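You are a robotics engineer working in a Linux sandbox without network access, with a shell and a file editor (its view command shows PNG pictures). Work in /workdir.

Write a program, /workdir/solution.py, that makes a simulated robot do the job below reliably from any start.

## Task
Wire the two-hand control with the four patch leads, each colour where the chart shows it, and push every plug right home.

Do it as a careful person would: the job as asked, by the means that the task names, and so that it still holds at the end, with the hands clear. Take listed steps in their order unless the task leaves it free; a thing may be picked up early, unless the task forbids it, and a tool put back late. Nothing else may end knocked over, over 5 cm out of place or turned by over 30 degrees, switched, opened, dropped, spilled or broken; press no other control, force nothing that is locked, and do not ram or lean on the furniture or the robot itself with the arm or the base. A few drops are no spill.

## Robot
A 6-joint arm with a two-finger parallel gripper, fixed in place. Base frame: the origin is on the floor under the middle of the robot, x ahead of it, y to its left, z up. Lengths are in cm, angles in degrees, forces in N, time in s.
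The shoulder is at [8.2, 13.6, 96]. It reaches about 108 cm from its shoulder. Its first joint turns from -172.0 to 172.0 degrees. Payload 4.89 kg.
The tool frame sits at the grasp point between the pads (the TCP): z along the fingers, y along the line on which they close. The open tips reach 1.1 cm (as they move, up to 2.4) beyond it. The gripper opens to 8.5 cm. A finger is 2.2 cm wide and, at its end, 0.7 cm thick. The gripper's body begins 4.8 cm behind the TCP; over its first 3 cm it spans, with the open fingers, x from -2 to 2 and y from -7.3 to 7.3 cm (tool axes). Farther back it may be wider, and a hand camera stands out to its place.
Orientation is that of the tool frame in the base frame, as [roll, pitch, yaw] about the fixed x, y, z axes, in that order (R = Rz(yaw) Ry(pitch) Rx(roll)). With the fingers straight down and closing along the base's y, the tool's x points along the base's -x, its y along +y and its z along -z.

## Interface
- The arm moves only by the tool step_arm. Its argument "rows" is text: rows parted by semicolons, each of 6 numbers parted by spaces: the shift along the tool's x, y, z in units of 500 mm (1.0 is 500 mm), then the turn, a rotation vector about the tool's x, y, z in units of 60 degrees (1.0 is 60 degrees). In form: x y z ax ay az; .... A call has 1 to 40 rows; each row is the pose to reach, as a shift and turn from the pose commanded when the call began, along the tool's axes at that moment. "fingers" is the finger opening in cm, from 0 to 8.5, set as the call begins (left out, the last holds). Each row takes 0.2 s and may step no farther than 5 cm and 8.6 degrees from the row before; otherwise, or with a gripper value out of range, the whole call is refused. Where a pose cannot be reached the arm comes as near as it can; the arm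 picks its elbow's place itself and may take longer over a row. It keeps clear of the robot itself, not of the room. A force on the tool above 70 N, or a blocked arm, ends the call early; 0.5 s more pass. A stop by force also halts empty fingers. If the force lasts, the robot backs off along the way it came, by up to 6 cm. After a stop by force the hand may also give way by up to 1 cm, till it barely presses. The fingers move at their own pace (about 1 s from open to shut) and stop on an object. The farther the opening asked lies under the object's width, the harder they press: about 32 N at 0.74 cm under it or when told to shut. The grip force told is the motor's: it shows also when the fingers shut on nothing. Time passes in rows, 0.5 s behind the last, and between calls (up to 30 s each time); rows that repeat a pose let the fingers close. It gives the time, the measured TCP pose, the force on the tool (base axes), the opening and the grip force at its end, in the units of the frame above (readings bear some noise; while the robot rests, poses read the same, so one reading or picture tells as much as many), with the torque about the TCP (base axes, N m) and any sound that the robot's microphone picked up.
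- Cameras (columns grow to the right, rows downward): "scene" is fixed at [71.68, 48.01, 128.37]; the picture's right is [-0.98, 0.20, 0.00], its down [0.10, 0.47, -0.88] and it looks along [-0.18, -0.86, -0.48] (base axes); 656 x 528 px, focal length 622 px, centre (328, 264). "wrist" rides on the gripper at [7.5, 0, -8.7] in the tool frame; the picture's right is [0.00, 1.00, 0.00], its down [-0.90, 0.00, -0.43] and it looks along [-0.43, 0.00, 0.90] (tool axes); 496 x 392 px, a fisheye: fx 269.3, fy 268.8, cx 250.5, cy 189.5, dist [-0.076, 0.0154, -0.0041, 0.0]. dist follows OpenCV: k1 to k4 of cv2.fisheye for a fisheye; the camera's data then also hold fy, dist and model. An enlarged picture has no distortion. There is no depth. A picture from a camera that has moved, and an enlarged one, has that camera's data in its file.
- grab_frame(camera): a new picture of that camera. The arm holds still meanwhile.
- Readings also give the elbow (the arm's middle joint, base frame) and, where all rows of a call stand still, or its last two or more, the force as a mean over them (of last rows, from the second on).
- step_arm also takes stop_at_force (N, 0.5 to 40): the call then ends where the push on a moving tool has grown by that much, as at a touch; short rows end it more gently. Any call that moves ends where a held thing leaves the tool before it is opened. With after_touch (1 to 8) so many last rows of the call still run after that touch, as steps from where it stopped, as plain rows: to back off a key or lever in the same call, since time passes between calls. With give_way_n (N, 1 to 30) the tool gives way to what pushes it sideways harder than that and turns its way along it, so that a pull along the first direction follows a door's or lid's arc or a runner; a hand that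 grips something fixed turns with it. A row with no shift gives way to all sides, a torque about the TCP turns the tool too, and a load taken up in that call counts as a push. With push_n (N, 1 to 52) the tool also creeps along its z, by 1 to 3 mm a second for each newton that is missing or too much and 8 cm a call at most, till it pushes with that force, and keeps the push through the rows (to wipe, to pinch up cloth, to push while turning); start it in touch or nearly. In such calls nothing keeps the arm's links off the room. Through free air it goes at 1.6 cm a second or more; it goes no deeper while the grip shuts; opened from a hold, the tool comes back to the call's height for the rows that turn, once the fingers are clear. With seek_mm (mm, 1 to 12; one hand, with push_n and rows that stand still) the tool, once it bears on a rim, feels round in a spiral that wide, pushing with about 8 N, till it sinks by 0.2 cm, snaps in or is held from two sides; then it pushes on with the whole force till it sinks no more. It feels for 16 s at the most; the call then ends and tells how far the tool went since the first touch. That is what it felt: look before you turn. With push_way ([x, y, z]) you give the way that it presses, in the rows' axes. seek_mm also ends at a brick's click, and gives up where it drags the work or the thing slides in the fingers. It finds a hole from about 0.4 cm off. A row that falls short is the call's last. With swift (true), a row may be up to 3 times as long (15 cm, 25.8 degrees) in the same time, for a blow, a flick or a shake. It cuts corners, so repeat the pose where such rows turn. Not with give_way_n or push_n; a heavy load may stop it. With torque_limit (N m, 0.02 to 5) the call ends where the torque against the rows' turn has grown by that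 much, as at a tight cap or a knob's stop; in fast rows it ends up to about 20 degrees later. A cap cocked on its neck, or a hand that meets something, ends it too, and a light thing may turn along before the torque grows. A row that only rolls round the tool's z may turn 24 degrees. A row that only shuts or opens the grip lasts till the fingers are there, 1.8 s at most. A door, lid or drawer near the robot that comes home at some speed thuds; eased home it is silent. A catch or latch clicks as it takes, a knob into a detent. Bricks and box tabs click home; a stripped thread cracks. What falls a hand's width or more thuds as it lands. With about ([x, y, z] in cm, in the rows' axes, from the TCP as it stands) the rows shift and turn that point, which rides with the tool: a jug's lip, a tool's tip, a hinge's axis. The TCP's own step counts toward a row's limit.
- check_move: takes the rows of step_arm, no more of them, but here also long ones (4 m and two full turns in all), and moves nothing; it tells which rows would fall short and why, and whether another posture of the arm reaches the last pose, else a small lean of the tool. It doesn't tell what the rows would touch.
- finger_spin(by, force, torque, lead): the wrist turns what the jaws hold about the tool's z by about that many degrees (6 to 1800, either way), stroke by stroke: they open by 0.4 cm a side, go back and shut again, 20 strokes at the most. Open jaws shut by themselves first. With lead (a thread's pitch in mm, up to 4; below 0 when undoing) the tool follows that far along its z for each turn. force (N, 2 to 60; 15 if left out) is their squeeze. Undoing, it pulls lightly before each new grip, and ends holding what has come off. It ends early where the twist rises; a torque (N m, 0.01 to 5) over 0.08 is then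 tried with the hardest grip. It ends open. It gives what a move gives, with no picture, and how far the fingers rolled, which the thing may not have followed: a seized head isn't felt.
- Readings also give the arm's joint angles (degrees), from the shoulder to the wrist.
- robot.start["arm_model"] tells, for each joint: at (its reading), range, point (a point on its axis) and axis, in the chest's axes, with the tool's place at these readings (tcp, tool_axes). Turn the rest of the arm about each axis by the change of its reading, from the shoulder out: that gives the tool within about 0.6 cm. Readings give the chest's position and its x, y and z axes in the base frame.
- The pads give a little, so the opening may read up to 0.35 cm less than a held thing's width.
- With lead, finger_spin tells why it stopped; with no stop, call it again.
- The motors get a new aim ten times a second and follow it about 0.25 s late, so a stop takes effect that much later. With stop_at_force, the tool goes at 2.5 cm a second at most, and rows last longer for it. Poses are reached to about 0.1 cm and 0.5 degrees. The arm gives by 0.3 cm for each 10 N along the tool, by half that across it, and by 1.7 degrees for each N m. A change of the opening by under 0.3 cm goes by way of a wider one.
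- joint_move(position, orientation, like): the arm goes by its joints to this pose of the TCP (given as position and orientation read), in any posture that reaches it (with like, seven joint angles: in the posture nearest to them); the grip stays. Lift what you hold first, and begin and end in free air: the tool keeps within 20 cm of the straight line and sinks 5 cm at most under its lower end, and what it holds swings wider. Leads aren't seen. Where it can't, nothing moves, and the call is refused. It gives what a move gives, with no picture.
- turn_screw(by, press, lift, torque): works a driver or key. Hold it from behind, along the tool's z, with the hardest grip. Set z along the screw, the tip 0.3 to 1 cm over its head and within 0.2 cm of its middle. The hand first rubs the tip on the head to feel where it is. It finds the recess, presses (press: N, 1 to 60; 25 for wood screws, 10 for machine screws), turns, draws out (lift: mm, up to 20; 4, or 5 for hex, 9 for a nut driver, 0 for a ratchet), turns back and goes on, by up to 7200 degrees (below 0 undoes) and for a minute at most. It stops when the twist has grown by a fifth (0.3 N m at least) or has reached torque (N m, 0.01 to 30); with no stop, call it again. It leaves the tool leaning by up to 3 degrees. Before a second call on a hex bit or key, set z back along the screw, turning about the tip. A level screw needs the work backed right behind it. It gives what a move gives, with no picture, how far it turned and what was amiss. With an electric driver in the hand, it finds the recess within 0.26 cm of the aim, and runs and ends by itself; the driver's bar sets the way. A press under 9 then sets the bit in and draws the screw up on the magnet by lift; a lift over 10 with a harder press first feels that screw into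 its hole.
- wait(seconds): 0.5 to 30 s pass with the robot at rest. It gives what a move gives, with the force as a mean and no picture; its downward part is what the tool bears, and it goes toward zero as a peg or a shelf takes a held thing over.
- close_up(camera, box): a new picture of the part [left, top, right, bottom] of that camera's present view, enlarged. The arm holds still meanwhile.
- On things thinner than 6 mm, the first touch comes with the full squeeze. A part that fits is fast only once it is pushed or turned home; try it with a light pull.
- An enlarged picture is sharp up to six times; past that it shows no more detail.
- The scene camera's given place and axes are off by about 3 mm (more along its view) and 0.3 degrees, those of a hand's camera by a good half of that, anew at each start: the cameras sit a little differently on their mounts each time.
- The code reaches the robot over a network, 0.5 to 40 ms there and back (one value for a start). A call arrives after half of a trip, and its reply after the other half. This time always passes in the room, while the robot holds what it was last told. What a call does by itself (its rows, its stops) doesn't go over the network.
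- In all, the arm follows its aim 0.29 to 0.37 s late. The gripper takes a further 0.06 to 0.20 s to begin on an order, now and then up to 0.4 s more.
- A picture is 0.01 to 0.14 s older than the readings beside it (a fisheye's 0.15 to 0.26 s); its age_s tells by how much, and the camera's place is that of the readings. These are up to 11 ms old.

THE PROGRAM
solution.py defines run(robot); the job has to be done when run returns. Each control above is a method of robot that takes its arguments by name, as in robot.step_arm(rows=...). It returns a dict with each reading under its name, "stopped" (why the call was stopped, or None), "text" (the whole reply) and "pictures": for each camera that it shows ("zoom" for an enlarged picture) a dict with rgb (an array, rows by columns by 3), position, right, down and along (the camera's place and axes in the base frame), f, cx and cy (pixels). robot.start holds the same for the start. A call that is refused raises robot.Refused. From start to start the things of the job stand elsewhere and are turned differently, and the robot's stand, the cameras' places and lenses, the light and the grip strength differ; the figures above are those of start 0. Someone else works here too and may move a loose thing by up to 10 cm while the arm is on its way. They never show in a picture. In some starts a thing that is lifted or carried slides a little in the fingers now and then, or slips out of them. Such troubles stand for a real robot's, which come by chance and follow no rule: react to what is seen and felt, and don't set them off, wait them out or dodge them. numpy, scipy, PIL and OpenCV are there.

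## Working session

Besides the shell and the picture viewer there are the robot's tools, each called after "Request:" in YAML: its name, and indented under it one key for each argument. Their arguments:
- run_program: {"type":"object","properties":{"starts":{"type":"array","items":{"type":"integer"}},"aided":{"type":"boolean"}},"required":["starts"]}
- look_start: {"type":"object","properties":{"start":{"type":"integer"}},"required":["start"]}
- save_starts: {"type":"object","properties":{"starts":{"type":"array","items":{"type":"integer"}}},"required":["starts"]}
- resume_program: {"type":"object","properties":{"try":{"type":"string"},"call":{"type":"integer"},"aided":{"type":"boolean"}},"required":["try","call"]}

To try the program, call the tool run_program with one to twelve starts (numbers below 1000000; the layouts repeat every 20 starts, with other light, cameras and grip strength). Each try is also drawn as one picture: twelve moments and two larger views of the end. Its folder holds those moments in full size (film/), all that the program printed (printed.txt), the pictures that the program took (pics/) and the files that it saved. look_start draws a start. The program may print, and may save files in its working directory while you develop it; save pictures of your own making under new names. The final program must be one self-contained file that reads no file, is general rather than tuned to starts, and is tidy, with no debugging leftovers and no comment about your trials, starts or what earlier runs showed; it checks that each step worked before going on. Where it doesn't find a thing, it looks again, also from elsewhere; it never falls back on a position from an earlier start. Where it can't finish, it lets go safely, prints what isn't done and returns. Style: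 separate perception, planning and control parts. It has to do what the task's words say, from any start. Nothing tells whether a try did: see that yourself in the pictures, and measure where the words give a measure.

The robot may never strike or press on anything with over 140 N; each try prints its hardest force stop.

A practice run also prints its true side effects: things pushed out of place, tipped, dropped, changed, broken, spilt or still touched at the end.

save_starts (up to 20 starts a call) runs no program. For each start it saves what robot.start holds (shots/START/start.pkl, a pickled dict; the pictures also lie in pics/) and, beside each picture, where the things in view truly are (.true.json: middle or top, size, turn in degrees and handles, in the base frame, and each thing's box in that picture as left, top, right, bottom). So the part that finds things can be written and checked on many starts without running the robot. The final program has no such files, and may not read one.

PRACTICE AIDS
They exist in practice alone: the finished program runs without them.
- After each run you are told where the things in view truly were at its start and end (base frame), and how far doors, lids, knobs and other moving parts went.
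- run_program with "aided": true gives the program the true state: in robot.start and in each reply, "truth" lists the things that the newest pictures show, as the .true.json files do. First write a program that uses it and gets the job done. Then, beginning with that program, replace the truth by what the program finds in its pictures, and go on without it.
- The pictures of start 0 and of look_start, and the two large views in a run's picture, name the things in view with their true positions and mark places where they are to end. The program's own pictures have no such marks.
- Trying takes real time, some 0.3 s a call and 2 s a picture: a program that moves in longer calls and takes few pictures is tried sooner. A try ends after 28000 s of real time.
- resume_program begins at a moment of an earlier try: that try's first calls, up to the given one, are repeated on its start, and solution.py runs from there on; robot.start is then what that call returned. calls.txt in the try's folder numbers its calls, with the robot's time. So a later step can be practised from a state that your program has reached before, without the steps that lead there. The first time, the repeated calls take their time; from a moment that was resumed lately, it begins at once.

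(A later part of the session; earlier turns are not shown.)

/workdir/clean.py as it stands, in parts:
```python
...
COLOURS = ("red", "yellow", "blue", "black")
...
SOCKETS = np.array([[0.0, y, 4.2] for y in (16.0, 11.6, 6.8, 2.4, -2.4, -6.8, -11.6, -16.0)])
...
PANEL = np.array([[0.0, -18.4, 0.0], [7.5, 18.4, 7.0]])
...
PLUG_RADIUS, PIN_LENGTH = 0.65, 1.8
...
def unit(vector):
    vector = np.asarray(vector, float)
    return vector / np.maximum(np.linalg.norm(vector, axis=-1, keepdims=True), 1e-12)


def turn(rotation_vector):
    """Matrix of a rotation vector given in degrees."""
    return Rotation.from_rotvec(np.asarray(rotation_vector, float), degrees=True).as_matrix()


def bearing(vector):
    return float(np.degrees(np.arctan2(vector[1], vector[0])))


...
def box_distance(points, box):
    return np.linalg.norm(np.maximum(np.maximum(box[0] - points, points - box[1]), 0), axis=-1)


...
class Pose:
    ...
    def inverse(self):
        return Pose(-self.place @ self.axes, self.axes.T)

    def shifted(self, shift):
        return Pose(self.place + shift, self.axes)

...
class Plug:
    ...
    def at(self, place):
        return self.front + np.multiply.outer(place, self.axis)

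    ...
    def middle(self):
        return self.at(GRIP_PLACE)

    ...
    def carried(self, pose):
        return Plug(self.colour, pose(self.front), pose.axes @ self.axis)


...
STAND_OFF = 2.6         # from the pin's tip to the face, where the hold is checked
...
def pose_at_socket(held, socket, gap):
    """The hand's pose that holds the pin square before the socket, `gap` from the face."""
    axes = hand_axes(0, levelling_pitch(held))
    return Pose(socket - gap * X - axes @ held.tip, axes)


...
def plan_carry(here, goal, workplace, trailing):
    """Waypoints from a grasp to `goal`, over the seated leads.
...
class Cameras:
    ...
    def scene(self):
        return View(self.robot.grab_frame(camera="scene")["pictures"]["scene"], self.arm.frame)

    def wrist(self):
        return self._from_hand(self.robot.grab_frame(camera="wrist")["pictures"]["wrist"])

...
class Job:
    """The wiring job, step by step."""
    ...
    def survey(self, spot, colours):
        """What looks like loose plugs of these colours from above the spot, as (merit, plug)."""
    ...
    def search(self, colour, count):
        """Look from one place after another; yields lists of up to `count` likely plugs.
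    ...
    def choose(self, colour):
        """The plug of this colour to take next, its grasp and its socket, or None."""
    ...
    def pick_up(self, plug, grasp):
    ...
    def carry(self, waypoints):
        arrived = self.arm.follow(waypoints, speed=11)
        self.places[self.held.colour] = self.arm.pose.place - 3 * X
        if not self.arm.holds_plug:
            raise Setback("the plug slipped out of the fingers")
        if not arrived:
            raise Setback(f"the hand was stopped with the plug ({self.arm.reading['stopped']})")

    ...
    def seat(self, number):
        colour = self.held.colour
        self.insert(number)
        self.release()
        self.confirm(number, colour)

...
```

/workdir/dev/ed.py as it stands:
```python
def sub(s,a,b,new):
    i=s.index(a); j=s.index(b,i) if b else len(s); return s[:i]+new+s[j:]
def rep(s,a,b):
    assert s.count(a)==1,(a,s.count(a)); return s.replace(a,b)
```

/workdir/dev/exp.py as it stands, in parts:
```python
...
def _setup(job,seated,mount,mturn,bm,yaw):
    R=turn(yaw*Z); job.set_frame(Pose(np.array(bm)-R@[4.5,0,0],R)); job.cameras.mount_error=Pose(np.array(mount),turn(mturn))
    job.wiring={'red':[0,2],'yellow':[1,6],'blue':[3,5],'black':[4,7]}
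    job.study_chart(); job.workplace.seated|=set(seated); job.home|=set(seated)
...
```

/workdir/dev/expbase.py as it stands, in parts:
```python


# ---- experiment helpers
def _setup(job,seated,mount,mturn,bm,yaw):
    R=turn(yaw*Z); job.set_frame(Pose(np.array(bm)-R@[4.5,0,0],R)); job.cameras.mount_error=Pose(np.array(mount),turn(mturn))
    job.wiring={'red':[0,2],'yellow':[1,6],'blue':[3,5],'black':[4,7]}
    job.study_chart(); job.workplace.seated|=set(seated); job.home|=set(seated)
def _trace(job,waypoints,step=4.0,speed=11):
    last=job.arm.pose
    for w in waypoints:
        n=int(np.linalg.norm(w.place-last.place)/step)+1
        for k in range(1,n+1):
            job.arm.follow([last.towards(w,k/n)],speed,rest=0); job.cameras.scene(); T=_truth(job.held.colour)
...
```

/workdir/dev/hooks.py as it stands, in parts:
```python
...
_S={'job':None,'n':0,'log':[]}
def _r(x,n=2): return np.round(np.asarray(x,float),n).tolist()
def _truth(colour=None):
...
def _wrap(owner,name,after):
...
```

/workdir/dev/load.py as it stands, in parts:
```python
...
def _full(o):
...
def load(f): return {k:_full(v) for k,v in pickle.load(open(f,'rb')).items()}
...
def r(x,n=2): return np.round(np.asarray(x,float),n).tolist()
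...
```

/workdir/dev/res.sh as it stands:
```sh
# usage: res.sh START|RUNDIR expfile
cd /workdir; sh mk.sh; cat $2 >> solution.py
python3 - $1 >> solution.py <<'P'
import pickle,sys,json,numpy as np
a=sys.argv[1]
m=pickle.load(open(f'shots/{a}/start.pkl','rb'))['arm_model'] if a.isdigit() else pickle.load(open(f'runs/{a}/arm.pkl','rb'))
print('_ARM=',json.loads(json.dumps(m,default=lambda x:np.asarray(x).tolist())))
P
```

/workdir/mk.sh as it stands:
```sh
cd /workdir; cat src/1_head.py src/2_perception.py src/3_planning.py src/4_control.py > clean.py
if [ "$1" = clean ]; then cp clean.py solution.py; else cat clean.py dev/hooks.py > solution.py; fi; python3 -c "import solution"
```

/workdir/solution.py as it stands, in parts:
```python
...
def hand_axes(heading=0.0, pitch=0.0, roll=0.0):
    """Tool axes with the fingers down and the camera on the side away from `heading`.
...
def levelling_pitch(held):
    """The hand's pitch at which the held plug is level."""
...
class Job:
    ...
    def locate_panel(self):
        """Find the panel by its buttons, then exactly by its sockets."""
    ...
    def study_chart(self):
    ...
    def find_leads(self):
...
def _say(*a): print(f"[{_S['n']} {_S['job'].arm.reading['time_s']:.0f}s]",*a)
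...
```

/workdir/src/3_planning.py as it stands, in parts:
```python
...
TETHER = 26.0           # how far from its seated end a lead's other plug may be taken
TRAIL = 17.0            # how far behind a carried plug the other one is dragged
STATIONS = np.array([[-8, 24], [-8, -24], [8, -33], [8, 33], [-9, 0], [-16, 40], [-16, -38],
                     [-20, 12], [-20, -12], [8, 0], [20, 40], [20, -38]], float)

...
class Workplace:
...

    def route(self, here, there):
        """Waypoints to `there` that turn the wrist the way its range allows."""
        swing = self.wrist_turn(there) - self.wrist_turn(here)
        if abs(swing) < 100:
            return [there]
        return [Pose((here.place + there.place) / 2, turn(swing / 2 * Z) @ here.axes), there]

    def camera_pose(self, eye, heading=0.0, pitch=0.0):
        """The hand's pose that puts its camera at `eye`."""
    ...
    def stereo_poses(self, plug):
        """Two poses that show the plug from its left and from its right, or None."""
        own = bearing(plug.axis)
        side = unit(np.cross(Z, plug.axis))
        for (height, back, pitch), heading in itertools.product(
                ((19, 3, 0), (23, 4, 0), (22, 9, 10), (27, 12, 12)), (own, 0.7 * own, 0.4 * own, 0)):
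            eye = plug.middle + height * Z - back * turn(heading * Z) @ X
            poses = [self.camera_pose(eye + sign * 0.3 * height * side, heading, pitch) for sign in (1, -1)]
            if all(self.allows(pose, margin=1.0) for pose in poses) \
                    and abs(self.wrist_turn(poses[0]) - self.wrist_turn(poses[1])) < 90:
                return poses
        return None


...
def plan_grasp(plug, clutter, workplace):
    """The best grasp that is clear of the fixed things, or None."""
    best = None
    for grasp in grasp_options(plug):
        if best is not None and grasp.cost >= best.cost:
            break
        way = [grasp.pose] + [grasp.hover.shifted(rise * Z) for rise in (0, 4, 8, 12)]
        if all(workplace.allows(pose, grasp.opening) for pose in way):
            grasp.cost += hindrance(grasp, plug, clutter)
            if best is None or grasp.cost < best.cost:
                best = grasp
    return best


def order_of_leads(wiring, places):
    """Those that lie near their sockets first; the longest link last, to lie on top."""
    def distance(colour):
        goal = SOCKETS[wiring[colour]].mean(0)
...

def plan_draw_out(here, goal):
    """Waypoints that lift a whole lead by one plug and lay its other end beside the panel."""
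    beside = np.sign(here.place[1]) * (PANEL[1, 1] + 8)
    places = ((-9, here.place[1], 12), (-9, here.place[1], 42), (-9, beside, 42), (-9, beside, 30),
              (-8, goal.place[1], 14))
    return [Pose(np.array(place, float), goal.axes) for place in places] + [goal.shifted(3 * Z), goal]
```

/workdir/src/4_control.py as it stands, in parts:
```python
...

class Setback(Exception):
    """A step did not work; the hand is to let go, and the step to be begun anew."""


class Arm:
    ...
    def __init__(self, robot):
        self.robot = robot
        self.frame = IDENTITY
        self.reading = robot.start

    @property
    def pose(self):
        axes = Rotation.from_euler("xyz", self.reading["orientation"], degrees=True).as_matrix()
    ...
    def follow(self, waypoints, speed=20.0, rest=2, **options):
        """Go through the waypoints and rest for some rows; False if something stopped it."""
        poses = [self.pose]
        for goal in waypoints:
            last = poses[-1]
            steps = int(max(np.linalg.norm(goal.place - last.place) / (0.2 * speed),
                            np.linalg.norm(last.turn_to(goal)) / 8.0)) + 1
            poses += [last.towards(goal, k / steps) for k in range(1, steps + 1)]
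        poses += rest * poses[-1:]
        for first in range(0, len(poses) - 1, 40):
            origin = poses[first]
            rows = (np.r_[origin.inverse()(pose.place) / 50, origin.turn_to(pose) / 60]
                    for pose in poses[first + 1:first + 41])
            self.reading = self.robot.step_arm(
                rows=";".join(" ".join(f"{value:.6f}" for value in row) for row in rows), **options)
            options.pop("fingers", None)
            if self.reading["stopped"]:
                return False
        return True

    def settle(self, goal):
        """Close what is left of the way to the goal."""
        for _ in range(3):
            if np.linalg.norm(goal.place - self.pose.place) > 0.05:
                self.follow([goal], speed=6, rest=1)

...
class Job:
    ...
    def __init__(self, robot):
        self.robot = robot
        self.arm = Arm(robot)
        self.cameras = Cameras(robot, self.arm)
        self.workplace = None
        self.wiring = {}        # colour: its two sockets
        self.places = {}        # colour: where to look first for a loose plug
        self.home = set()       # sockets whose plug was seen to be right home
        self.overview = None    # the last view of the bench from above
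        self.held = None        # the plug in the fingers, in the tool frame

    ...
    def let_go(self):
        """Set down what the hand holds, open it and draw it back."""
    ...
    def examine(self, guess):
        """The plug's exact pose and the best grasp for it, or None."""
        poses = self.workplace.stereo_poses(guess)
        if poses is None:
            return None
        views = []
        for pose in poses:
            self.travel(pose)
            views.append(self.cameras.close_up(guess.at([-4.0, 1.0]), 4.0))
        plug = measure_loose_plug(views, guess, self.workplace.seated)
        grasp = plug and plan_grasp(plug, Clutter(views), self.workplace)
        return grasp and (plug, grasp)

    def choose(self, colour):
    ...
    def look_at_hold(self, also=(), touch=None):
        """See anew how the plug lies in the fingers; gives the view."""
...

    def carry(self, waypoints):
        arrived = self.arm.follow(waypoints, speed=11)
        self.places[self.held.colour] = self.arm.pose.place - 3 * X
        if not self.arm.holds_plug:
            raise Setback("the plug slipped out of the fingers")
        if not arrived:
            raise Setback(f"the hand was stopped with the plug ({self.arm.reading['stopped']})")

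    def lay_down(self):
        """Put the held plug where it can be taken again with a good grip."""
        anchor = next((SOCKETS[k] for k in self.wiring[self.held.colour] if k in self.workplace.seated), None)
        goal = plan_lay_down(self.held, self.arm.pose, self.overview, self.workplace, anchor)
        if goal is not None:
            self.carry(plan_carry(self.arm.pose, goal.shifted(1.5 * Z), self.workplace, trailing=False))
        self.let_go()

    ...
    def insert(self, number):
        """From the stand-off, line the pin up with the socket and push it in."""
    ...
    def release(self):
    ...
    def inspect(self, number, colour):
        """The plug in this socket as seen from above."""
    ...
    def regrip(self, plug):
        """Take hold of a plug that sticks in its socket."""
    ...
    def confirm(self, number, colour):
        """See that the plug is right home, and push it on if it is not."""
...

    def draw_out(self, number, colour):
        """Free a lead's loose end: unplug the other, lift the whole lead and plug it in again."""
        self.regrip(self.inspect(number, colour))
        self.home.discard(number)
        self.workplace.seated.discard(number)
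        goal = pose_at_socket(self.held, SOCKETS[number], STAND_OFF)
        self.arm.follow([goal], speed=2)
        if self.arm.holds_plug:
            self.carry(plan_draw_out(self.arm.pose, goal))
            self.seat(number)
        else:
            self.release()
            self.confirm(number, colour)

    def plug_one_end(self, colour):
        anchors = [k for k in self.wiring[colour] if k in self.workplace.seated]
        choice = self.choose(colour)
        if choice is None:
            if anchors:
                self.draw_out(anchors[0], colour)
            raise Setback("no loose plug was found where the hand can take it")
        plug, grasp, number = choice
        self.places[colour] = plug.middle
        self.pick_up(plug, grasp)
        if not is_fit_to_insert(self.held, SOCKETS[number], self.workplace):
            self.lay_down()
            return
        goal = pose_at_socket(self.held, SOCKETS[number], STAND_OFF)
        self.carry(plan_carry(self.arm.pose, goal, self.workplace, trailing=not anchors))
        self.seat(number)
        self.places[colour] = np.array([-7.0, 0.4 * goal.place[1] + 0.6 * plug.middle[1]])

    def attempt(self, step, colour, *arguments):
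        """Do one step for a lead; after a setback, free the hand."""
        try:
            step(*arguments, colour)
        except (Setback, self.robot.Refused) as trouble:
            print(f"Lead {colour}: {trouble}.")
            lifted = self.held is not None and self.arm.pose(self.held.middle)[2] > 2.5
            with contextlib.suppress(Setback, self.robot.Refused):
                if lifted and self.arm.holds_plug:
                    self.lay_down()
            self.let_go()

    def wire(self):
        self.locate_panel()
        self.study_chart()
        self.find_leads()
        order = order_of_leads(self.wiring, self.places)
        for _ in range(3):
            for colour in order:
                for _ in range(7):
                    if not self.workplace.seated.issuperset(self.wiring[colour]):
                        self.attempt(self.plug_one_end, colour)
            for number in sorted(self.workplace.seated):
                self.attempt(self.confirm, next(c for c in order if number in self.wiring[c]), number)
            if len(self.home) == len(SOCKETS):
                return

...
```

```bash
cd /workdir; grep hand runs/012_start4/log.txt | head -12; cat dev/expbase.py > dev/exp.py; cat >> dev/exp.py <<'E'
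def _show(job,tag):
    job.cameras.scene(); T=_truth('yellow')
    if len(T)<2: job.cameras.wrist(); T=_truth('yellow')
    print(tag,[(_r(t.middle,0),round(bearing(t.axis)),round(np.degrees(np.arcsin(t.axis[2])))) for t in T])
def _wire(job):
    _setup(job,[0,2,3,4,5,7],[0.04,0,0.04],[-0.11,-0.12,-0.02],[46.96,-39.88,73.96],-45.04); job.places['yellow']=np.array([0,33.])
    plug,grasp,number=job.choose('yellow'); job.pick_up(plug,grasp)
    goal=pose_at_socket(job.held,SOCKETS[number],STAND_OFF)
    job.carry(plan_carry(job.arm.pose,goal,job.workplace,True)); _show(job,'carried'); job.seat(number); _show(job,'seated'); job.survey(np.array([-5,22.]),['yellow']); _show(job,'surveyed')
Job.wire=_wire
E
sh dev/res.sh 4 dev/exp.py
```

```text
hand [-0.0, 32.0, 5.0] [([2.0, 38.0, 1.0], -22, 0)] [-0.3, -0.5, -0.1]
hand [-1.0, 32.0, 8.0] [([2.0, 38.0, 1.0], -22, 0)] [0.3, -0.3, 0.0]
hand [-2.0, 33.0, 11.0] [([2.0, 38.0, 1.0], -22, 0)] [0.1, 0.4, 0.5]
hand [-3.0, 33.0, 14.0] [([2.0, 38.0, 1.0], -16, 0)] [0.7, 0.4, 0.1]
hand [-3.0, 33.0, 18.0] [([2.0, 38.0, 1.0], -11, 0)] [0.7, 0.0, -0.7]
hand [-4.0, 33.0, 21.0] [([2.0, 38.0, 1.0], 15, -5)] [0.1, 0.3, -0.8]
hand [-5.0, 30.0, 20.0] [([2.0, 38.0, 1.0], 9, 0)] [0.6, 0.7, -0.1]
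hand [-6.0, 26.0, 19.0] [([1.0, 37.0, 1.0], 20, 0)] [0.1, -0.6, -0.4]
hand [-7.0, 22.0, 18.0] [([-1.0, 36.0, 1.0], 29, 0)] [-0.3, -0.3, -0.2]
hand [-8.0, 19.0, 18.0] [([-3.0, 34.0, 1.0], 36, 0)] [0.0, 0.1, -0.2]
hand [-9.0, 15.0, 17.0] [([-6.0, 32.0, 1.0], 42, 0)] [0.1, -0.1, -0.5]
hand [-10.0, 12.0, 16.0] [([-8.0, 29.0, 1.0], 46, 0)] [0.0, 0.9, 0.1]
```

Request:
resume_program:
  try: "008_start4"
  call: 162
  aided: true

```text
start 4: the program ran to its end; ended at 295 s after 38 calls; force stops 0; side effects: none; picture: runs/013_start4/film.png
truly, at the start (base frame, cm): red patch lead middle [46.3, -8.9, 74.3]; red plug middle [57.0, -14.1, 74.6], turned -131.0 degrees; red plug middle [53.1, -18.6, 74.6], turned -131.0 degrees; yellow patch lead middle [64.8, -3.3, 74.3]; yellow plug middle [72.6, -12.5, 74.6], turned -157.0 degrees; yellow plug middle [67.0, -14.8, 74.6], turned -157.0 degrees; black patch lead middle [18.6, -33.0, 74.2]; black plug middle [27.5, -40.9, 74.6], turned -146.0 degrees; black plug middle [22.5, -44.2, 74.6], turned -146.0 degrees; blue patch lead middle [15.5, -58.7, 74.3]; blue plug middle [27.4, -58.7, 74.6], turned -105.0 degrees; blue plug middle [25.8, -64.5, 74.6], turned -105.0 degrees; right hand button middle [37.2, -49.6, 81.6], slid to -0.0 (shut 0.0, open 0.4)
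truly, at the end (base frame, cm): red patch lead middle [43.3, -20.2, 76.1]; red plug middle [54.5, -24.8, 78.2], turned -135.0 degrees; red plug middle [48.0, -31.3, 78.2], turned -135.0 degrees; yellow patch lead middle [42.8, -18.3, 75.3]; yellow plug middle [53.6, -20.1, 74.7], turned -126.0 degrees; yellow plug middle [51.4, -27.9, 78.2], turned -135.0 degrees; black patch lead middle [29.1, -34.8, 76.1]; black plug middle [41.5, -37.8, 78.2], turned -135.0 degrees; black plug middle [31.9, -47.4, 78.2], turned -135.0 degrees; blue patch lead middle [34.6, -30.4, 76.6]; blue plug middle [38.4, -40.9, 78.2], turned -135.0 degrees; blue plug middle [44.9, -34.4, 78.2], turned -135.0 degrees; left hand button middle [56.7, -30.1, 81.6], slid to -0.0 (shut 0.0, open 0.4); right hand button middle [37.2, -49.6, 81.6], slid to -0.0 (shut 0.0, open 0.4)
truly, parts that move: right hand button slides from 0 (shut) to 4 (open) mm: -0 at the start, -0 to -0 on the way, -0 at the end; left hand button slides from 0 (shut) to 4 (open) mm: -0 at the start, -0 to -0 on the way, -0 at the end
carried [([-8.0, 17.0, 1.0], 5, 0), ([-6.0, 12.0, 4.0], 0, 0)]
seated [([-6.0, 19.0, 1.0], 9, 0), ([-2.0, 12.0, 4.0], 0, 0)]
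surveyed [([-6.0, 19.0, 1.0], 9, 0), ([-2.0, 12.0, 4.0], 0, 0)]
Not done: no plug is right home in sockets [7], counted from the left.
 real 38 cpu 3
```

```bash
cd /workdir/dev; cat > t20.py <<'E'
from load import *
run,col=sys.argv[1],sys.argv[2]
lo,hi=int(sys.argv[3]),int(sys.argv[4])
for f in sorted(glob.glob(f'/workdir/data/{run}/d*.pkl')):
    n=int(f.split('/')[-1][1:5])
    if lo<=n<=hi:
        d=pickle.load(open(f,'rb'))
        import load as L
        T=[t for t in L._full(d['truth']) if t.colour==col]
        print(f.split('/')[-1],[(r(t.middle,0),round(bearing(t.axis))) for t in T])
E
python3 t20.py 008_start4 yellow 160 200
```

```text
d0163_seat.pkl [([2.0, 38.0, 1.0], -22), ([-0.0, 32.0, 1.0], -22)]
d0165_survey.pkl [([2.0, 38.0, 1.0], -22), ([-0.0, 32.0, 1.0], -22)]
d0169_loose.pkl [([2.0, 38.0, 1.0], -22), ([-0.0, 32.0, 1.0], -22)]
d0176_held.pkl [([2.0, 38.0, 1.0], -22), ([-0.0, 32.0, 1.0], -23)]
d0178_held.pkl [([-7.0, 14.0, 1.0], -14), ([-6.0, 12.0, 4.0], 0)]
d0187_seat.pkl [([-4.0, 15.0, 1.0], -13), ([-2.0, 12.0, 4.0], 0)]
d0189_survey.pkl [([-4.0, 15.0, 1.0], -13), ([-2.0, 12.0, 4.0], 0)]
d0191_survey.pkl [([-4.0, 15.0, 1.0], -13), ([-2.0, 12.0, 4.0], 0)]
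d0193_survey.pkl [([-4.0, 15.0, 1.0], -13), ([-2.0, 12.0, 4.0], 0)]
d0195_survey.pkl [([-4.0, 15.0, 1.0], -13), ([-2.0, 12.0, 4.0], 0)]
d0199_loose.pkl [([-4.0, 15.0, 1.0], -13), ([-2.0, 12.0, 4.0], 0)]
```

```bash
cd /workdir/dev; cat > t21.py <<'E'
from load import *
import load as L
for run in sorted(glob.glob('/workdir/data/'+(sys.argv[1] if len(sys.argv)>1 else '')+'*')):
    last={}; touched=set(); out=[]
    for f in sorted(glob.glob(f'{run}/d*.pkl')):
        d=pickle.load(open(f,'rb')); T=L._full(d['truth'])
        if f.endswith('held.pkl'): touched.add(d['guess'][1]['colour'])
        for c in COLOURS:
            if c in touched: continue
            P=[t for t in T if t.colour==c]
            if len(P)!=2: continue
            if c in last and max(np.linalg.norm(a.middle-b.middle) for a,b in zip(P,last[c]))>1.0:
                out.append((f.split('/')[-1],c,[(r(t.middle[:2],0),round(bearing(t.axis))) for t in last[c]],'->',[(r(t.middle[:2],0),round(bearing(t.axis))) for t in P]))
            last[c]=P
    print(run.split('/')[-1],out)
E
python3 t21.py; cd /workdir; ls shots/12 shots/12/pics
```

```text
006_start1 []
007_start13 []
007_start14 []
007_start2 []
007_start3 [('d0097_held.pkl', 'blue', [([-13.0, -25.0], 3), ([-13.0, -31.0], -3)], '->', [([-13.0, -18.0], 26), ([-13.0, -31.0], -3)])]
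007_start7 []
007_start8 []
008_start0 []
008_start10 []
008_start11 []
008_start12 []
008_start4 []
008_start5 []
008_start6 []
008_start9 []
shots/12:
pics
start.pkl

shots/12/pics:
000_scene.json
000_scene.png
000_scene.true.json
000_wrist.json
000_wrist.png
000_wrist.true.json
```

```bash
cd /workdir/dev; cat > t22.py <<'E'
from load import *
import load as L, json, re
for run in sorted(glob.glob('/workdir/data/*')):
    s=run.split('start')[-1]
    log=open(run+'/log.txt').read(); m=re.search(r'frame (\[.*?\]) (-?[\d.]+)',log)
    R=turn(float(m[2])*Z); F=Pose(np.array(eval(m[1]))-R@[4.5,0,0],R)
    st={}
    for cam in('scene','wrist'):
        j=json.load(open(f'/workdir/shots/{s}/pics/000_{cam}.true.json'))
        j=j if isinstance(j,list) else j.get('things',j)
        for t in j:
            if t['name'].endswith(' plug'): st[(t['name'].split()[0],tuple(t.get('centre') or t['middle']))]=1
    first={}
    for f in sorted(glob.glob(f'{run}/d*.pkl')):
        T=L._full(pickle.load(open(f,'rb'))['truth'])
        for c in COLOURS:
            P=[t for t in T if t.colour==c]
            if len(P)==2: first.setdefault(c,P)
    print(s,[(c,round(min(np.linalg.norm(F.inverse()(p)-t.at(-0.9)) for t in first[c]),1).item()) for c,p in st])
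E
python3 t22.py
```

```text
1 [('red', 0.0), ('red', 0.0), ('yellow', 0.0), ('yellow', 0.0), ('black', 0.0), ('black', 0.0), ('blue', 0.0), ('blue', 0.0)]
13 [('red', 0.0), ('red', 0.0), ('yellow', 0.0), ('yellow', 0.0), ('black', 0.0), ('black', 0.0), ('blue', 0.0), ('blue', 0.0)]
14 [('red', 0.0), ('red', 0.0), ('yellow', 0.0), ('yellow', 0.0), ('black', 0.0), ('black', 0.0), ('blue', 0.0), ('blue', 0.0)]
2 [('red', 0.0), ('red', 0.0), ('yellow', 0.0), ('yellow', 0.0), ('black', 0.0), ('black', 0.0), ('blue', 0.0), ('blue', 0.0)]
3 [('red', 0.0), ('red', 0.0), ('yellow', 0.0), ('yellow', 0.0), ('black', 0.0), ('black', 0.0), ('blue', 0.0), ('blue', 0.0)]
7 [('red', 0.0), ('red', 0.0), ('yellow', 0.0), ('yellow', 0.0), ('black', 0.0), ('black', 0.0), ('blue', 0.0), ('blue', 0.0)]
8 [('red', 0.1), ('red', 0.1), ('yellow', 0.1), ('yellow', 0.1), ('black', 0.1), ('black', 0.1), ('blue', 0.1), ('blue', 0.1)]
0 [('red', 0.0), ('red', 0.0), ('yellow', 0.0), ('yellow', 0.0), ('black', 0.0), ('black', 0.0), ('blue', 0.0), ('blue', 0.0)]
10 [('red', 0.0), ('red', 0.0), ('yellow', 0.0), ('yellow', 0.0), ('black', 0.0), ('black', 0.0), ('blue', 0.0), ('blue', 0.0)]
11 [('red', 0.0), ('red', 0.0), ('yellow', 0.0), ('yellow', 0.0), ('black', 0.0), ('black', 0.0), ('blue', 0.0), ('blue', 0.0)]
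12 [('red', 0.0), ('red', 0.0), ('yellow', 0.0), ('yellow', 0.0), ('black', 0.0), ('black', 0.0), ('blue', 0.0), ('blue', 0.0)]
4 [('red', 0.0), ('red', 0.0), ('yellow', 0.0), ('yellow', 0.0), ('black', 0.0), ('black', 0.0), ('blue', 0.0), ('blue', 0.0)]
5 [('red', 0.0), ('red', 0.0), ('yellow', 0.0), ('yellow', 0.0), ('black', 0.0), ('black', 0.0), ('blue', 0.0), ('blue', 0.0)]
6 [('red', 0.0), ('red', 0.0), ('yellow', 0.0), ('yellow', 0.0), ('black', 0.0), ('black', 0.0), ('blue', 0.0), ('blue', 0.0)]
9 [('red', 0.0), ('red', 0.0), ('yellow', 0.0), ('yellow', 0.0), ('black', 0.0), ('black', 0.0), ('blue', 0.0), ('blue', 0.0)]
```

```bash
cd /workdir; cp -r src dev/src_v2; cat > /tmp/e.py <<'E'
import sys; sys.path.insert(0,'/workdir/dev')
from ed import *
p='/workdir/src/3_planning.py'; s=open(p).read()
s=rep(s,'''TRAIL = 17.0            # how far behind a carried plug the other one is dragged
''','''TRAIL = 17.0            # how far behind a carried plug the other one is dragged
AWKWARD = 9.0           # the cost of a grasp that had better be avoided
''')
s=sub(s,'''        own = bearing(plug.axis)
        side = unit(np.cross(Z, plug.axis))''','''            poses = [self.camera_pose(eye + sign''','''        own = bearing(plug.axis)
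        side = unit(np.cross(Z, plug.axis))
        inward = -np.sign(plug.middle[1]) * Y
        for shift, (height, back, pitch), heading in itertools.product(
                (0, 3, 6, 9), ((19, 3, 0), (23, 4, 0), (22, 9, 10), (27, 12, 12)),
                (own, 0.7 * own, 0.4 * own, 0, 45 * inward[1])):
            eye = plug.middle + height * Z + shift * inward - back * turn(heading * Z) @ X
''')
s=rep(s,'''    def route(self, here, there):''','''    def is_covered(self, plug):
        """Whether a seated plug, or the stiff start of its cable, is right over this one."""
        points = plug.at(np.linspace(-4.0, PIN_LENGTH, 12))
        return any(box_distance(points, SOCKETS[k] + [[-8.0, -0.5, -5.0], [0, 0.5, -0.5]]).min() < 0.4
                   for k in self.seated)

    def route(self, here, there):''')
s=rep(s,'''            if best is None or grasp.cost < best.cost:
                best = grasp
    return best


def order''','''            if best is None or grasp.cost < best.cost:
                best = grasp
    if best is not None and workplace.is_covered(plug):
        best.cost += AWKWARD
    return best


def order''')
s=sub(s,'def plan_draw_out',None,'''def plan_draw_out(here, goal):
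    """Waypoints that lift a whole lead by one plug and lay its other end beside the panel."""
    beside = np.sign(goal.place[1]) * (PANEL[1, 1] + 10)
    places = ((-9, here.place[1], 12), (-10, here.place[1], 44), (-9, beside, 44), (-9, beside, 33),
              (-8, goal.place[1], 14))
    return [Pose(np.array(place, float), goal.axes) for place in places] + [goal.shifted(3 * Z), goal]
''')
open(p,'w').write(s)

p='/workdir/src/4_control.py'; s=open(p).read()
s=rep(s,'''class Setback(Exception):
    """A step did not work; the hand is to let go, and the step to be begun anew."""
''','''SNAG_FORCE = 5.0        # a lead that pulls harder than this is caught somewhere


class Setback(Exception):
    """A step did not work; the hand is to let go, and the step to be begun anew."""


class DeadEnd(Setback):
    """Beginning this step anew is of no use for now."""
''')
s=rep(s,'''        self.reading = robot.start

''','''        self.reading = robot.start
        self.path = []          # the poses of the last move

''')
s=rep(s,'''        poses = [self.pose]
        for goal in waypoints:''','''        poses = self.path = [self.pose]
        for goal in waypoints:''')
s=rep(s,'''    def settle(self, goal):''','''    def retrace(self, **options):
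        """Go back along the last move, from where it was stopped."""
        reached = np.argmin([np.linalg.norm(pose.place - self.pose.place) for pose in self.path])
        self.follow(self.path[max(reached - 1, 0)::-1], **options)

    def settle(self, goal):''')
s=rep(s,'''        self.overview = None    # the last''','''        self.snags = []         # plugs, as they lay, whose lead was caught when they were taken
        self.drawn_out = []     # a colour for each time that its lead was lifted whole
        self.overview = None    # the last''')
s=rep(s,'''        return grasp and (plug, grasp)
''','''        if grasp is None:
            return None
        grasp.cost += AWKWARD * sum(snag.colour == plug.colour and np.linalg.norm(snag.middle - plug.middle) < 4
                                    for snag in self.snags)
        return plug, grasp
''')
s=sub(s,'''    def carry(self, waypoints):''','''    def lay_down(self):''','''    def carry(self, waypoints):
        """Take the held plug along the waypoints; if its lead is caught, put it back."""
        lying = self.held.carried(self.arm.pose)
        arrived = self.arm.follow(waypoints, speed=10, stop_at_force=SNAG_FORCE)
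        self.places[lying.colour] = self.arm.pose.place - 3 * X
        if not self.arm.holds_plug:
            raise Setback("the plug slipped out of the fingers")
        if not arrived:
            self.snags.append(lying)
            self.places[lying.colour] = lying.middle
            self.arm.retrace(speed=12, stop_at_force=2 * SNAG_FORCE)
            self.let_go()
            raise Setback("something held the lead back")

''')
s=sub(s,'''    def draw_out(self, number, colour):''','''        self.places[colour] = plug.middle
        self.pick_up''','''    def draw_out(self, number, colour):
        """Free a lead's loose end: unplug the other, lift the whole lead and plug it in again."""
        self.drawn_out.append(colour)
        self.regrip(self.inspect(number, colour))
        self.home.discard(number)
        self.workplace.seated.discard(number)
        self.arm.follow([pose_at_socket(self.held, SOCKETS[number], STAND_OFF)], speed=1.5, stop_at_force=20)
        if not self.arm.holds_plug or self.arm.pose(self.held.tip)[0] > -1:
            self.release()
            self.confirm(number, colour)
            return
        self.look_at_hold()
        outer = max(self.wiring[colour], key=lambda k: abs(SOCKETS[k, 1]))
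        goal = pose_at_socket(self.held, SOCKETS[outer], STAND_OFF)
        waypoints = plan_draw_out(self.arm.pose, goal)
        self.carry(waypoints)
        self.seat(outer)
        self.places[colour] = waypoints[3].place

    def plug_one_end(self, colour):
        anchors = [k for k in self.wiring[colour] if k in self.workplace.seated]
        choice = self.choose(colour)
        if anchors and self.drawn_out.count(colour) < 3 and (choice is None or choice[1].cost >= AWKWARD):
            self.draw_out(anchors[0], colour)
            return
        if choice is None:
            raise DeadEnd("no loose plug was found where the hand can take it")
        plug, grasp, number = choice
''')
s=sub(s,'''    def attempt(self, step''','''    def wire(self):''','''    def attempt(self, step, colour, *arguments):
        """Do one step for a lead, and free the hand after a setback; False at a dead end."""
        try:
            step(*arguments, colour)
        except (Setback, self.robot.Refused) as trouble:
            print(f"Lead {colour}: {trouble}.")
            lifted = self.held is not None and self.arm.pose(self.held.middle)[2] > 2.5
            with contextlib.suppress(Setback, self.robot.Refused):
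                if lifted and self.arm.holds_plug:
                    self.lay_down()
            self.let_go()
            return not isinstance(trouble, DeadEnd)
        return True

''')
s=rep(s,'''                for _ in range(7):
                    if not self.workplace.seated.issuperset(self.wiring[colour]):
                        self.attempt(self.plug_one_end, colour)
''','''                for _ in range(8):
                    if self.workplace.seated.issuperset(self.wiring[colour]) \\
                            or not self.attempt(self.plug_one_end, colour):
                        break
''')
open(p,'w').write(s)
E
python3 /tmp/e.py; sh mk.sh
cat dev/expbase.py > dev/exp.py; cat >> dev/exp.py <<'E'
def _wire(job):
    _setup(job,[0,1,2,3,4,5,7],[0.04,0,0.04],[-0.11,-0.12,-0.02],[46.96,-39.88,73.96],-45.04); job.places['yellow']=np.array([-4,15.])
    job.drawn_out=['yellow']*3
    job.attempt(job.plug_one_end,'yellow')
    job.drawn_out=[]
    for _ in range(4):
        if not job.workplace.seated.issuperset([1,6]): job.attempt(job.plug_one_end,'yellow')
Job.wire=_wire
_wrap(Arm,'follow',lambda r,a,*x,**k: (not r and _S['job'].held) and print('stop',_r(a.pose.place,1),_r(a.reading['wrist_force'],1),a.reading['stopped'][:200]))
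E
sh dev/res.sh 4 dev/exp.py
```

```text
(no output)
```

Request:
resume_program:
  try: "008_start4"
  call: 187
  aided: true

```text
start 4: the program ran to its end; ended at 340 s after 29 calls; force stops 0; side effects: none; picture: runs/014_start4/film.png
truly, at the start (base frame, cm): red patch lead middle [46.3, -8.9, 74.3]; red plug middle [57.0, -14.1, 74.6], turned -131.0 degrees; red plug middle [53.1, -18.6, 74.6], turned -131.0 degrees; yellow patch lead middle [64.8, -3.3, 74.3]; yellow plug middle [72.6, -12.5, 74.6], turned -157.0 degrees; yellow plug middle [67.0, -14.8, 74.6], turned -157.0 degrees; black patch lead middle [18.6, -33.0, 74.2]; black plug middle [27.5, -40.9, 74.6], turned -146.0 degrees; black plug middle [22.5, -44.2, 74.6], turned -146.0 degrees; blue patch lead middle [15.5, -58.7, 74.3]; blue plug middle [27.4, -58.7, 74.6], turned -105.0 degrees; blue plug middle [25.8, -64.5, 74.6], turned -105.0 degrees; right hand button middle [37.2, -49.6, 81.6], slid to -0.0 (shut 0.0, open 0.4)
truly, at the end (base frame, cm): red patch lead middle [43.3, -20.2, 76.1]; red plug middle [54.5, -24.8, 78.2], turned -135.0 degrees; red plug middle [48.0, -31.3, 78.2], turned -135.0 degrees; yellow patch lead middle [37.1, -30.0, 77.3]; yellow plug middle [35.0, -44.3, 78.2], turned -135.0 degrees; yellow plug middle [51.4, -27.9, 78.2], turned -135.0 degrees; black patch lead middle [29.1, -34.8, 76.1]; black plug middle [41.5, -37.8, 78.2], turned -135.0 degrees; black plug middle [31.9, -47.4, 78.2], turned -135.0 degrees; blue patch lead middle [34.6, -30.4, 76.6]; blue plug middle [38.4, -40.9, 78.2], turned -135.0 degrees; blue plug middle [44.9, -34.4, 78.2], turned -135.0 degrees; right hand button middle [37.2, -49.6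, 81.6], slid to -0.0 (shut 0.0, open 0.4); left hand button middle [56.7, -30.1, 81.6], slid to -0.0 (shut 0.0, open 0.4)
truly, parts that move: right hand button slides from 0 (shut) to 4 (open) mm: -0 at the start, -0 to -0 on the way, -0 at the end; left hand button slides from 0 (shut) to 4 (open) mm: -0 at the start, -0 to -0 on the way, -0 at the end
stop [-2.2, -11.6, 6.5] [-0.5, -0.4, 0.0] stopped in row 20: the force on the tool changed by as much as was asked; the commanded pose now lies on the row's line, as far along as the tool got
stop [-2.1, -11.6, 6.5] [-0.6, 1.4, -1.4] stopped in row 5: the force on the tool changed by as much as was asked; the commanded pose now lies on the row's line, as far along as the tool got
All eight plugs are right home.
 real 51 cpu 2
```

```bash
cd /workdir; cut -c1-200 runs/014_start4/log.txt
```

```text
[2 286s] chart [30.2, 9.9, 14.5]
The chart shows, from left to right: red, yellow, red, blue, black, blue, yellow, black
[4 288s] survey [-4.0, 15.0] yellow(-10,22 h40 1.00) yellow(-16,7 h-165 0.63)
[8 294s] loose yellow c[-9.28, 22.34, 0.7] h37 s0.0 ERR[-0.09, -0.01, -0.04] dh-0 ds0.0 0.94/1
[8 294s] grasp (1.4, 2.6, True, [-0.0, 0.0, 2.16], [0.0, 0.0, -1.0])
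[13 301s] held False yellow c[-9.36, 22.47, 0.68] h36 s-0.6 ERR[-0.17, -0.02, 0.04] dh-0 ds-0.6 1.0/1 moved [-0.01, 0.02, 0.05] w 1.24
[15 324s] held False yellow c[-5.23, -11.66, 3.97] h0 s-0.3 ERR[-0.09, 0.0, 0.03] dh-0 ds-0.3 1.0/1 moved [0.0, -0.04, 0.01] w 1.24
[15 324s] socket [0.0, -0.05, 0.02]
stop [-2.2, -11.6, 6.5] [-0.5, -0.4, 0.0] stopped in row 20: the force on the tool changed by as much as was asked; the commanded pose now lies on the row's line, as far along as the tool got
stop [-2.1, -11.6, 6.5] [-0.6, 1.4, -1.4] stopped in row 5: the force on the tool changed by as much as was asked; the commanded pose now lies on the row's line, as far along as the tool got
[20 333s] press True [1.79, -11.64, 4.23] w 1.24 trail [[-2.53, -11.62, 3.97], [-1.38, -11.64, 4.24], [-0.82, -11.63, 4.21], [-0.38, -11.62, 4.33], [1.79, -11.64, 4.23, 'snap'], [1.79, -11.64, 4.23]]
[24 338s] seat yellow c[-0.87, -11.61, 4.19] h-0 s-0.3 ERR[-0.04, -0.02, -0.05] dh-0 ds-0.3 1.0/1
All eight plugs are right home.
```

View /workdir/runs/014_start4/film.png

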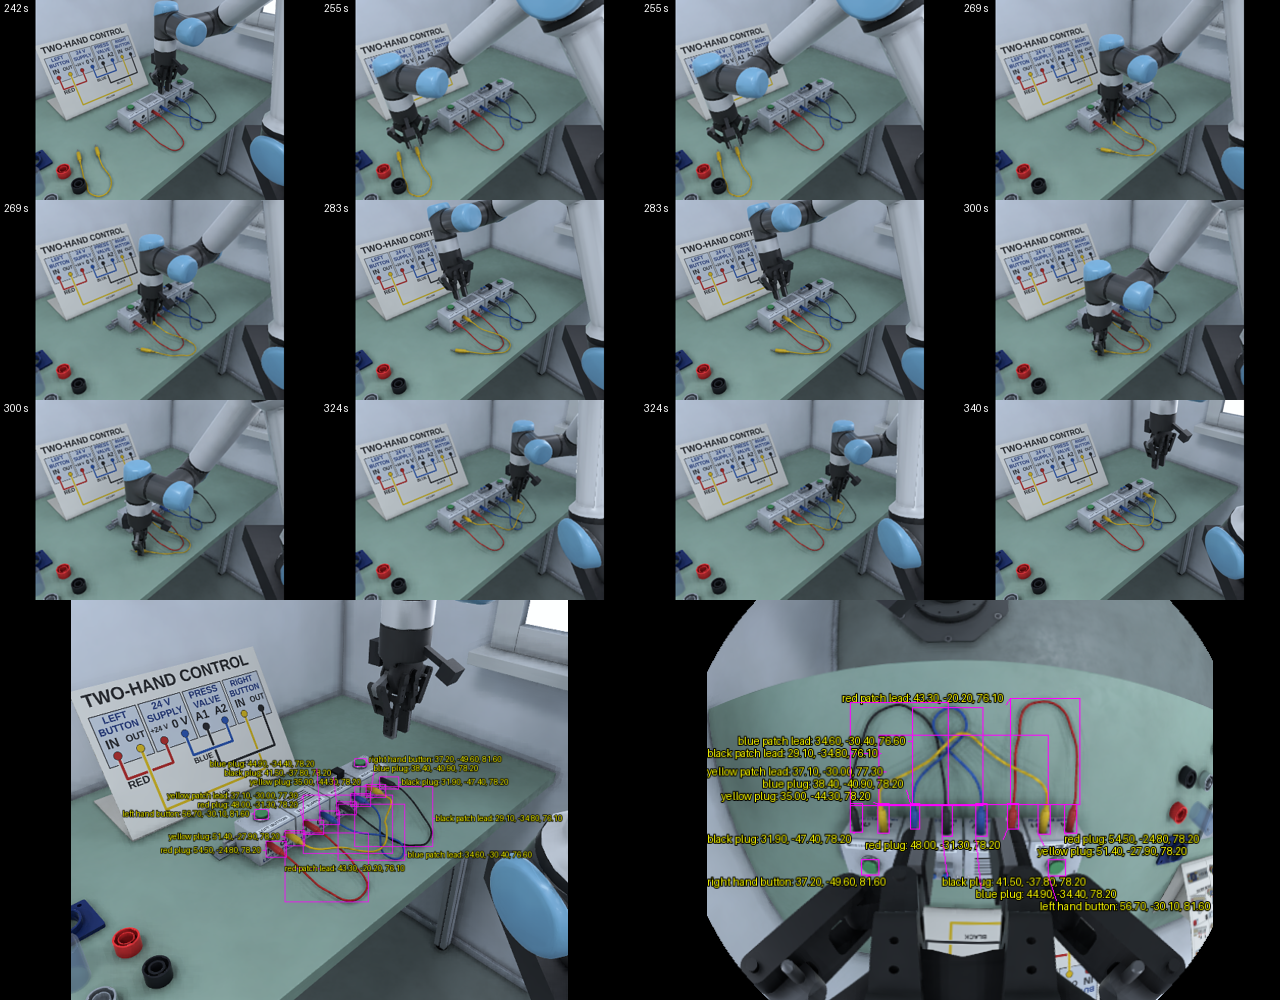

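```bash
cd /workdir; cat dev/expbase.py > dev/exp.py; cat >> dev/exp.py <<'E'
def _put(job,colour,spot,heading=0):
    plug,grasp,number=job.choose(colour); job.pick_up(plug,grasp)
    axes=hand_axes(heading,levelling_pitch(job.held)); goal=Pose(np.array(spot)-axes@job.held.middle,axes)
    job.carry(plan_carry(job.arm.pose,goal.shifted(1.5*Z),job.workplace,False)); job.let_go()
def _do(job,colour,n=5):
    for _ in range(n):
        if not job.workplace.seated.issuperset(job.wiring[colour]): job.attempt(job.plug_one_end,colour)
def _wire(job):
    job.locate_panel(); job.study_chart(); job.find_leads()
    _do(job,'yellow',1); _put(job,'yellow',[-4.6,16,0.65])
    _do(job,'red')
    job.drawn_out=['yellow']*3; _do(job,'yellow',1); job.drawn_out=[]
    _do(job,'yellow')
Job.wire=_wire
_wrap(Arm,'follow',lambda r,a,*x,**k: (not r and _S['job'].held) and _say('stop',_r(a.pose.place,1),_r(a.reading['wrist_force'],1),a.reading['stopped'][:20]))
_wrap(_G,'plan_draw_out',lambda r,*a:print('draw out',_S['n']))
E
sh mk.sh; cat dev/exp.py >> solution.py
```

```text
(no output)
```

Request:
run_program:
  starts: [4]
  aided: true

```text
start 4: the program ran to its end; ended at 347 s after 175 calls; force stops 0; side effects: none; picture: runs/015_start4/film.png
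truly, at the start (base frame, cm): red patch lead middle [46.3, -8.9, 74.3]; red plug middle [57.0, -14.1, 74.6], turned -131.0 degrees; red plug middle [53.1, -18.6, 74.6], turned -131.0 degrees; yellow patch lead middle [64.8, -3.3, 74.3]; yellow plug middle [72.6, -12.5, 74.6], turned -157.0 degrees; yellow plug middle [67.0, -14.8, 74.6], turned -157.0 degrees; black patch lead middle [18.6, -33.0, 74.2]; black plug middle [27.5, -40.9, 74.6], turned -146.0 degrees; black plug middle [22.5, -44.2, 74.6], turned -146.0 degrees; blue patch lead middle [15.5, -58.7, 74.3]; blue plug middle [27.4, -58.7, 74.6], turned -105.0 degrees; blue plug middle [25.8, -64.5, 74.6], turned -105.0 degrees; right hand button middle [37.2, -49.6, 81.6], slid to -0.0 (shut 0.0, open 0.4)
truly, at the end (base frame, cm): red patch lead middle [43.4, -20.1, 76.2]; red plug middle [54.5, -24.8, 78.2], turned -135.0 degrees; red plug middle [48.0, -31.3, 78.2], turned -135.0 degrees; yellow patch lead middle [36.6, -29.7, 76.0]; yellow plug middle [51.4, -27.9, 78.2], turned -135.0 degrees; yellow plug middle [35.0, -44.3, 78.2], turned -135.0 degrees; black patch lead middle [18.6, -33.0, 74.2]; black plug middle [27.5, -40.9, 74.6], turned -146.0 degrees; black plug middle [22.5, -44.2, 74.6], turned -146.0 degrees; blue patch lead middle [15.5, -58.7, 74.3]; blue plug middle [27.4, -58.7, 74.6], turned -105.0 degrees; blue plug middle [25.8, -64.5, 74.6], turned -105.0 degrees; left hand button middle [56.7, -30.1, 81.6], slid to -0.0 (shut 0.0, open 0.4); right hand button middle [37.2, -49.6, 81.6], slid to -0.0 (shut 0.0, open 0.4)
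truly, parts that move: right hand button slides from 0 (shut) to 4 (open) mm: -0 at the start, -0 to -0 on the way, -0 at the end; left hand button slides from 0 (shut) to 4 (open) mm: -0 at the start, -0 to -0 on the way, -0 at the end
Lead red: the fingers met something beside the plug.
Not done: no plug is right home in sockets [4, 5, 6, 8], counted from the left.
 real 308 cpu 43
```

```bash
cd /workdir; grep -v "socket \|press " runs/015_start4/log.txt | cut -c1-160
```

```text
[10 14s] calib 39 [-0.19, -0.57, -0.29] mount [0.04, 0.01, 0.03] [-0.08, -0.14, -0.04] 39 frame [46.94, -39.9, 73.95] -45.04
[12 17s] chart [30.2, 9.8, 14.5]
The chart shows, from left to right: red, yellow, red, blue, black, blue, yellow, black
[14 20s] survey [-8.0, 24.0] red(-8,25 h5 1.00) red(-7,19 h5 1.00) yellow(-0,32 h-20 1.00) yellow(2,38 h-20 1.00) blue(8,45 h175 0.62)
[16 24s] survey [-8.0, -24.0] blue(3,-28 h30 1.00) blue(4,-34 h30 0.73) black(-10,-14 h-15 0.99) black(-11,-20 h-15 0.97)
[18 29s] survey [-0.0, 32.0] yellow(2,38 h-20 1.00) yellow(-0,32 h-20 1.00) yellow(-16,55 h-75 0.67)
[22 33s] loose yellow c[0.87, 31.92, 0.68] h-22 s0.0 ERR[-0.04, -0.01, 0.03] dh-0 ds0.0 0.89/1
[22 33s] grasp (1.1, 2.6, True, [-0.0, -0.0, 2.0], [-0.04, -0.1, -0.99])
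[28 42s] held False yellow c[0.85, 31.87, 0.67] h-22 s-0.7 ERR[-0.07, -0.05, 0.02] dh-0 ds-0.7 1.0/1 moved [0.0, -0.04, 0.05] w 1.28
[31 74s] held False yellow c[-5.04, -11.66, 4.02] h0 s-0.1 ERR[-0.04, -0.02, -0.03] dh0 ds-1.1 1.0/1 moved [-0.03, 0.03, -0.0] w 1.28
[36 83s] stop [-2.0, -11.5, 6.2] [-4.7, -1.1, 0.4] stopped in row 4: th
[40 88s] seat yellow c[-0.89, -11.59, 4.18] h-0 s-1.0 ERR[-0.07, -0.02, -0.07] dh0 ds-1.0 1.0/1
[42 92s] survey [-7.0, 15.0] yellow(-11,15 h70 1.00)
[46 97s] loose yellow c[-10.71, 16.6, 0.75] h69 s-4.2 ERR[-0.04, -0.05, -0.0] dh-1 ds-0.2 0.91/1
[46 97s] grasp (1.8, 2.6, True, [0.4, 0.0, 2.16], [-0.03, -0.07, -1.0])
[52 106s] held False yellow c[-10.74, 16.58, 0.75] h69 s-4.6 ERR[-0.14, 0.0, -0.01] dh-1 ds-0.6 0.95/1 moved [0.03, 0.06, 0.02] w 1.28
[59 126s] survey [-8.0, 25.0] red(-10,14 h-25 0.94) red(-10,11 h-15 0.79)
[61 129s] survey [-10.0, 14.0, 1.0] red(-10,14 h-25 0.88) red(-10,11 h-15 0.81)
[66 134s] loose red c[-8.42, 11.28, 0.68] h-13 s0.1 ERR[-0.02, 0.01, -0.07] dh0 ds0.1 0.81/1
[66 134s] grasp (17.7, 1.9, False, [1.16, -0.0, 2.69], [-0.21, 0.24, -0.95])
[71 146s] loose red c[-8.3, 12.86, 0.7] h-26 s0.7 ERR[-0.11, -0.04, -0.05] dh-0 ds0.7 0.82/1
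[71 146s] grasp (15.6, 1.9, True, [0.0, -0.0, 2.11], [-0.07, -0.18, -0.98])
Lead red: the fingers met something beside the plug.
[79 164s] survey [-9.0, 13.0] red(-9,13 h-25 0.99) red(-10,11 h-15 0.84)
[84 169s] loose red c[-8.55, 11.08, 0.78] h-13 s0.5 ERR[-0.07, 0.02, 0.03] dh0 ds0.5 0.83/1
[84 169s] grasp (16.0, 1.9, False, [-1.04, -0.0, 3.19], [0.45, -0.27, -0.85])
[89 182s] loose red c[-8.29, 12.88, 0.75] h-27 s0.1 ERR[-0.1, -0.02, -0.0] dh-0 ds0.1 0.93/1
[89 182s] grasp (15.0, 1.9, True, [-0.49, -0.0, 2.31], [0.07, -0.25, -0.97])
[94 197s] held False red c[-8.38, 12.86, 0.72] h-27 s-1.0 ERR[-0.11, 0.03, -0.03] dh-0 ds-1.0 1.0/1 moved [0.08, -0.03, 0.08] w 1.28
[96 204s] held False red c[-5.28, 15.88, 4.22] h-0 s0.3 ERR[-0.19, 0.01, -0.04] dh-0 ds-0.7 0.98/1 moved [-0.02, 0.04, -0.01] w 1.28
[100 212s] stop [-3.0, 16.0, 6.5] [-0.9, 0.3, -0.6] stopped in row 20: t
[101 214s] stop [-3.0, 16.0, 6.5] [-3.1, 1.6, 0.1] stopped in row 5: th
[105 219s] seat red c[-0.93, 15.99, 4.18] h-0 s-0.8 ERR[-0.09, -0.02, -0.07] dh-0 ds-0.8 1.0/1
[107 222s] survey [-7.0, 14.0] red(-10,11 h-10 0.87)
[112 227s] loose red c[-8.56, 11.08, 0.69] h-13 s0.1 ERR[-0.08, 0.02, -0.06] dh0 ds0.1 0.82/1
[112 227s] grasp (3.4, 2.6, True, [-0.47, 0.0, 2.53], [0.36, 0.02, -0.93])
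[119 237s] held False red c[-8.22, 10.99, 0.33] h-12 s-2.1 ERR[0.26, -0.07, -0.32] dh0 ds-2.1 0.9/13 moved [-0.16, 0.04, 0.56] w 1.28
[119 237s] laydown [-9.0, 2.0, 3.0]
[126 262s] survey [-12.0, 2.0] red(-7,2 h-25 0.99)
[131 268s] loose red c[-6.19, 1.54, 0.72] h-27 s-1.7 ERR[-0.06, 0.02, -0.04] dh0 ds0.3 0.91/1
[131 268s] grasp (1.0, 2.6, True, [-0.0, 0.0, 1.96], [0.02, 0.11, -0.99])
[138 277s] held False red c[-6.22, 1.56, 0.7] h-26 s-2.7 ERR[-0.15, -0.02, -0.06] dh1 ds-0.7 1.0/1 moved [0.03, -0.03, 0.07] w 1.28
[140 289s] held False red c[-5.31, 6.78, 4.13] h-0 s-0.2 ERR[-0.09, -0.04, -0.02] dh-0 ds-1.2 1.0/1 moved [-0.02, 0.0, -0.0] w 1.28
[144 297s] stop [-1.9, 6.8, 6.1] [-0.3, 0.2, 0.6] stopped in row 20: t
[145 298s] stop [-1.9, 6.8, 6.1] [-0.2, 3.3, -0.2] stopped in row 4: th
[149 303s] seat red c[-0.92, 6.8, 4.18] h0 s-0.8 ERR[-0.09, -0.02, -0.07] dh0 ds-1.8 1.0/1
[151 305s] survey [-7.0, 16.0] yellow(-5,10 h25 1.00)
[155 310s] loose yellow c[-3.95, 10.87, 0.69] h23 s0.0 ERR[-0.07, 0.02, -0.06] dh-0 ds0.0 0.94/1
[155 310s] grasp (2.1, 2.6, True, [0.0, -0.0, 2.16], [0.07, -0.18, -0.98])
[162 320s] held False yellow c[-3.95, 10.8, 0.69] h23 s-0.7 ERR[-0.14, 0.02, 0.04] dh-0 ds-0.7 1.0/1 moved [0.02, 0.01, 0.05] w 1.27
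[164 330s] held False yellow c[-5.19, 11.59, 4.15] h-0 s-0.3 ERR[-0.1, -0.04, -0.0] dh-0 ds-1.3 1.0/1 moved [0.02, -0.05, 0.03] w 1.27
[168 338s] stop [-2.2, 11.7, 6.5] [-0.5, 1.6, -0.5] stopped in row 21: t
[169 340s] stop [-2.2, 11.7, 6.5] [-0.8, 1.3, -0.4] stopped in row 5: th
[173 344s] seat yellow c[-0.91, 11.58, 4.18] h0 s-1.0 ERR[-0.07, -0.05, -0.07] dh0 ds-2.0 1.0/1
Not done: no plug is right home in sockets [4, 5, 6, 8], counted from the left.
```

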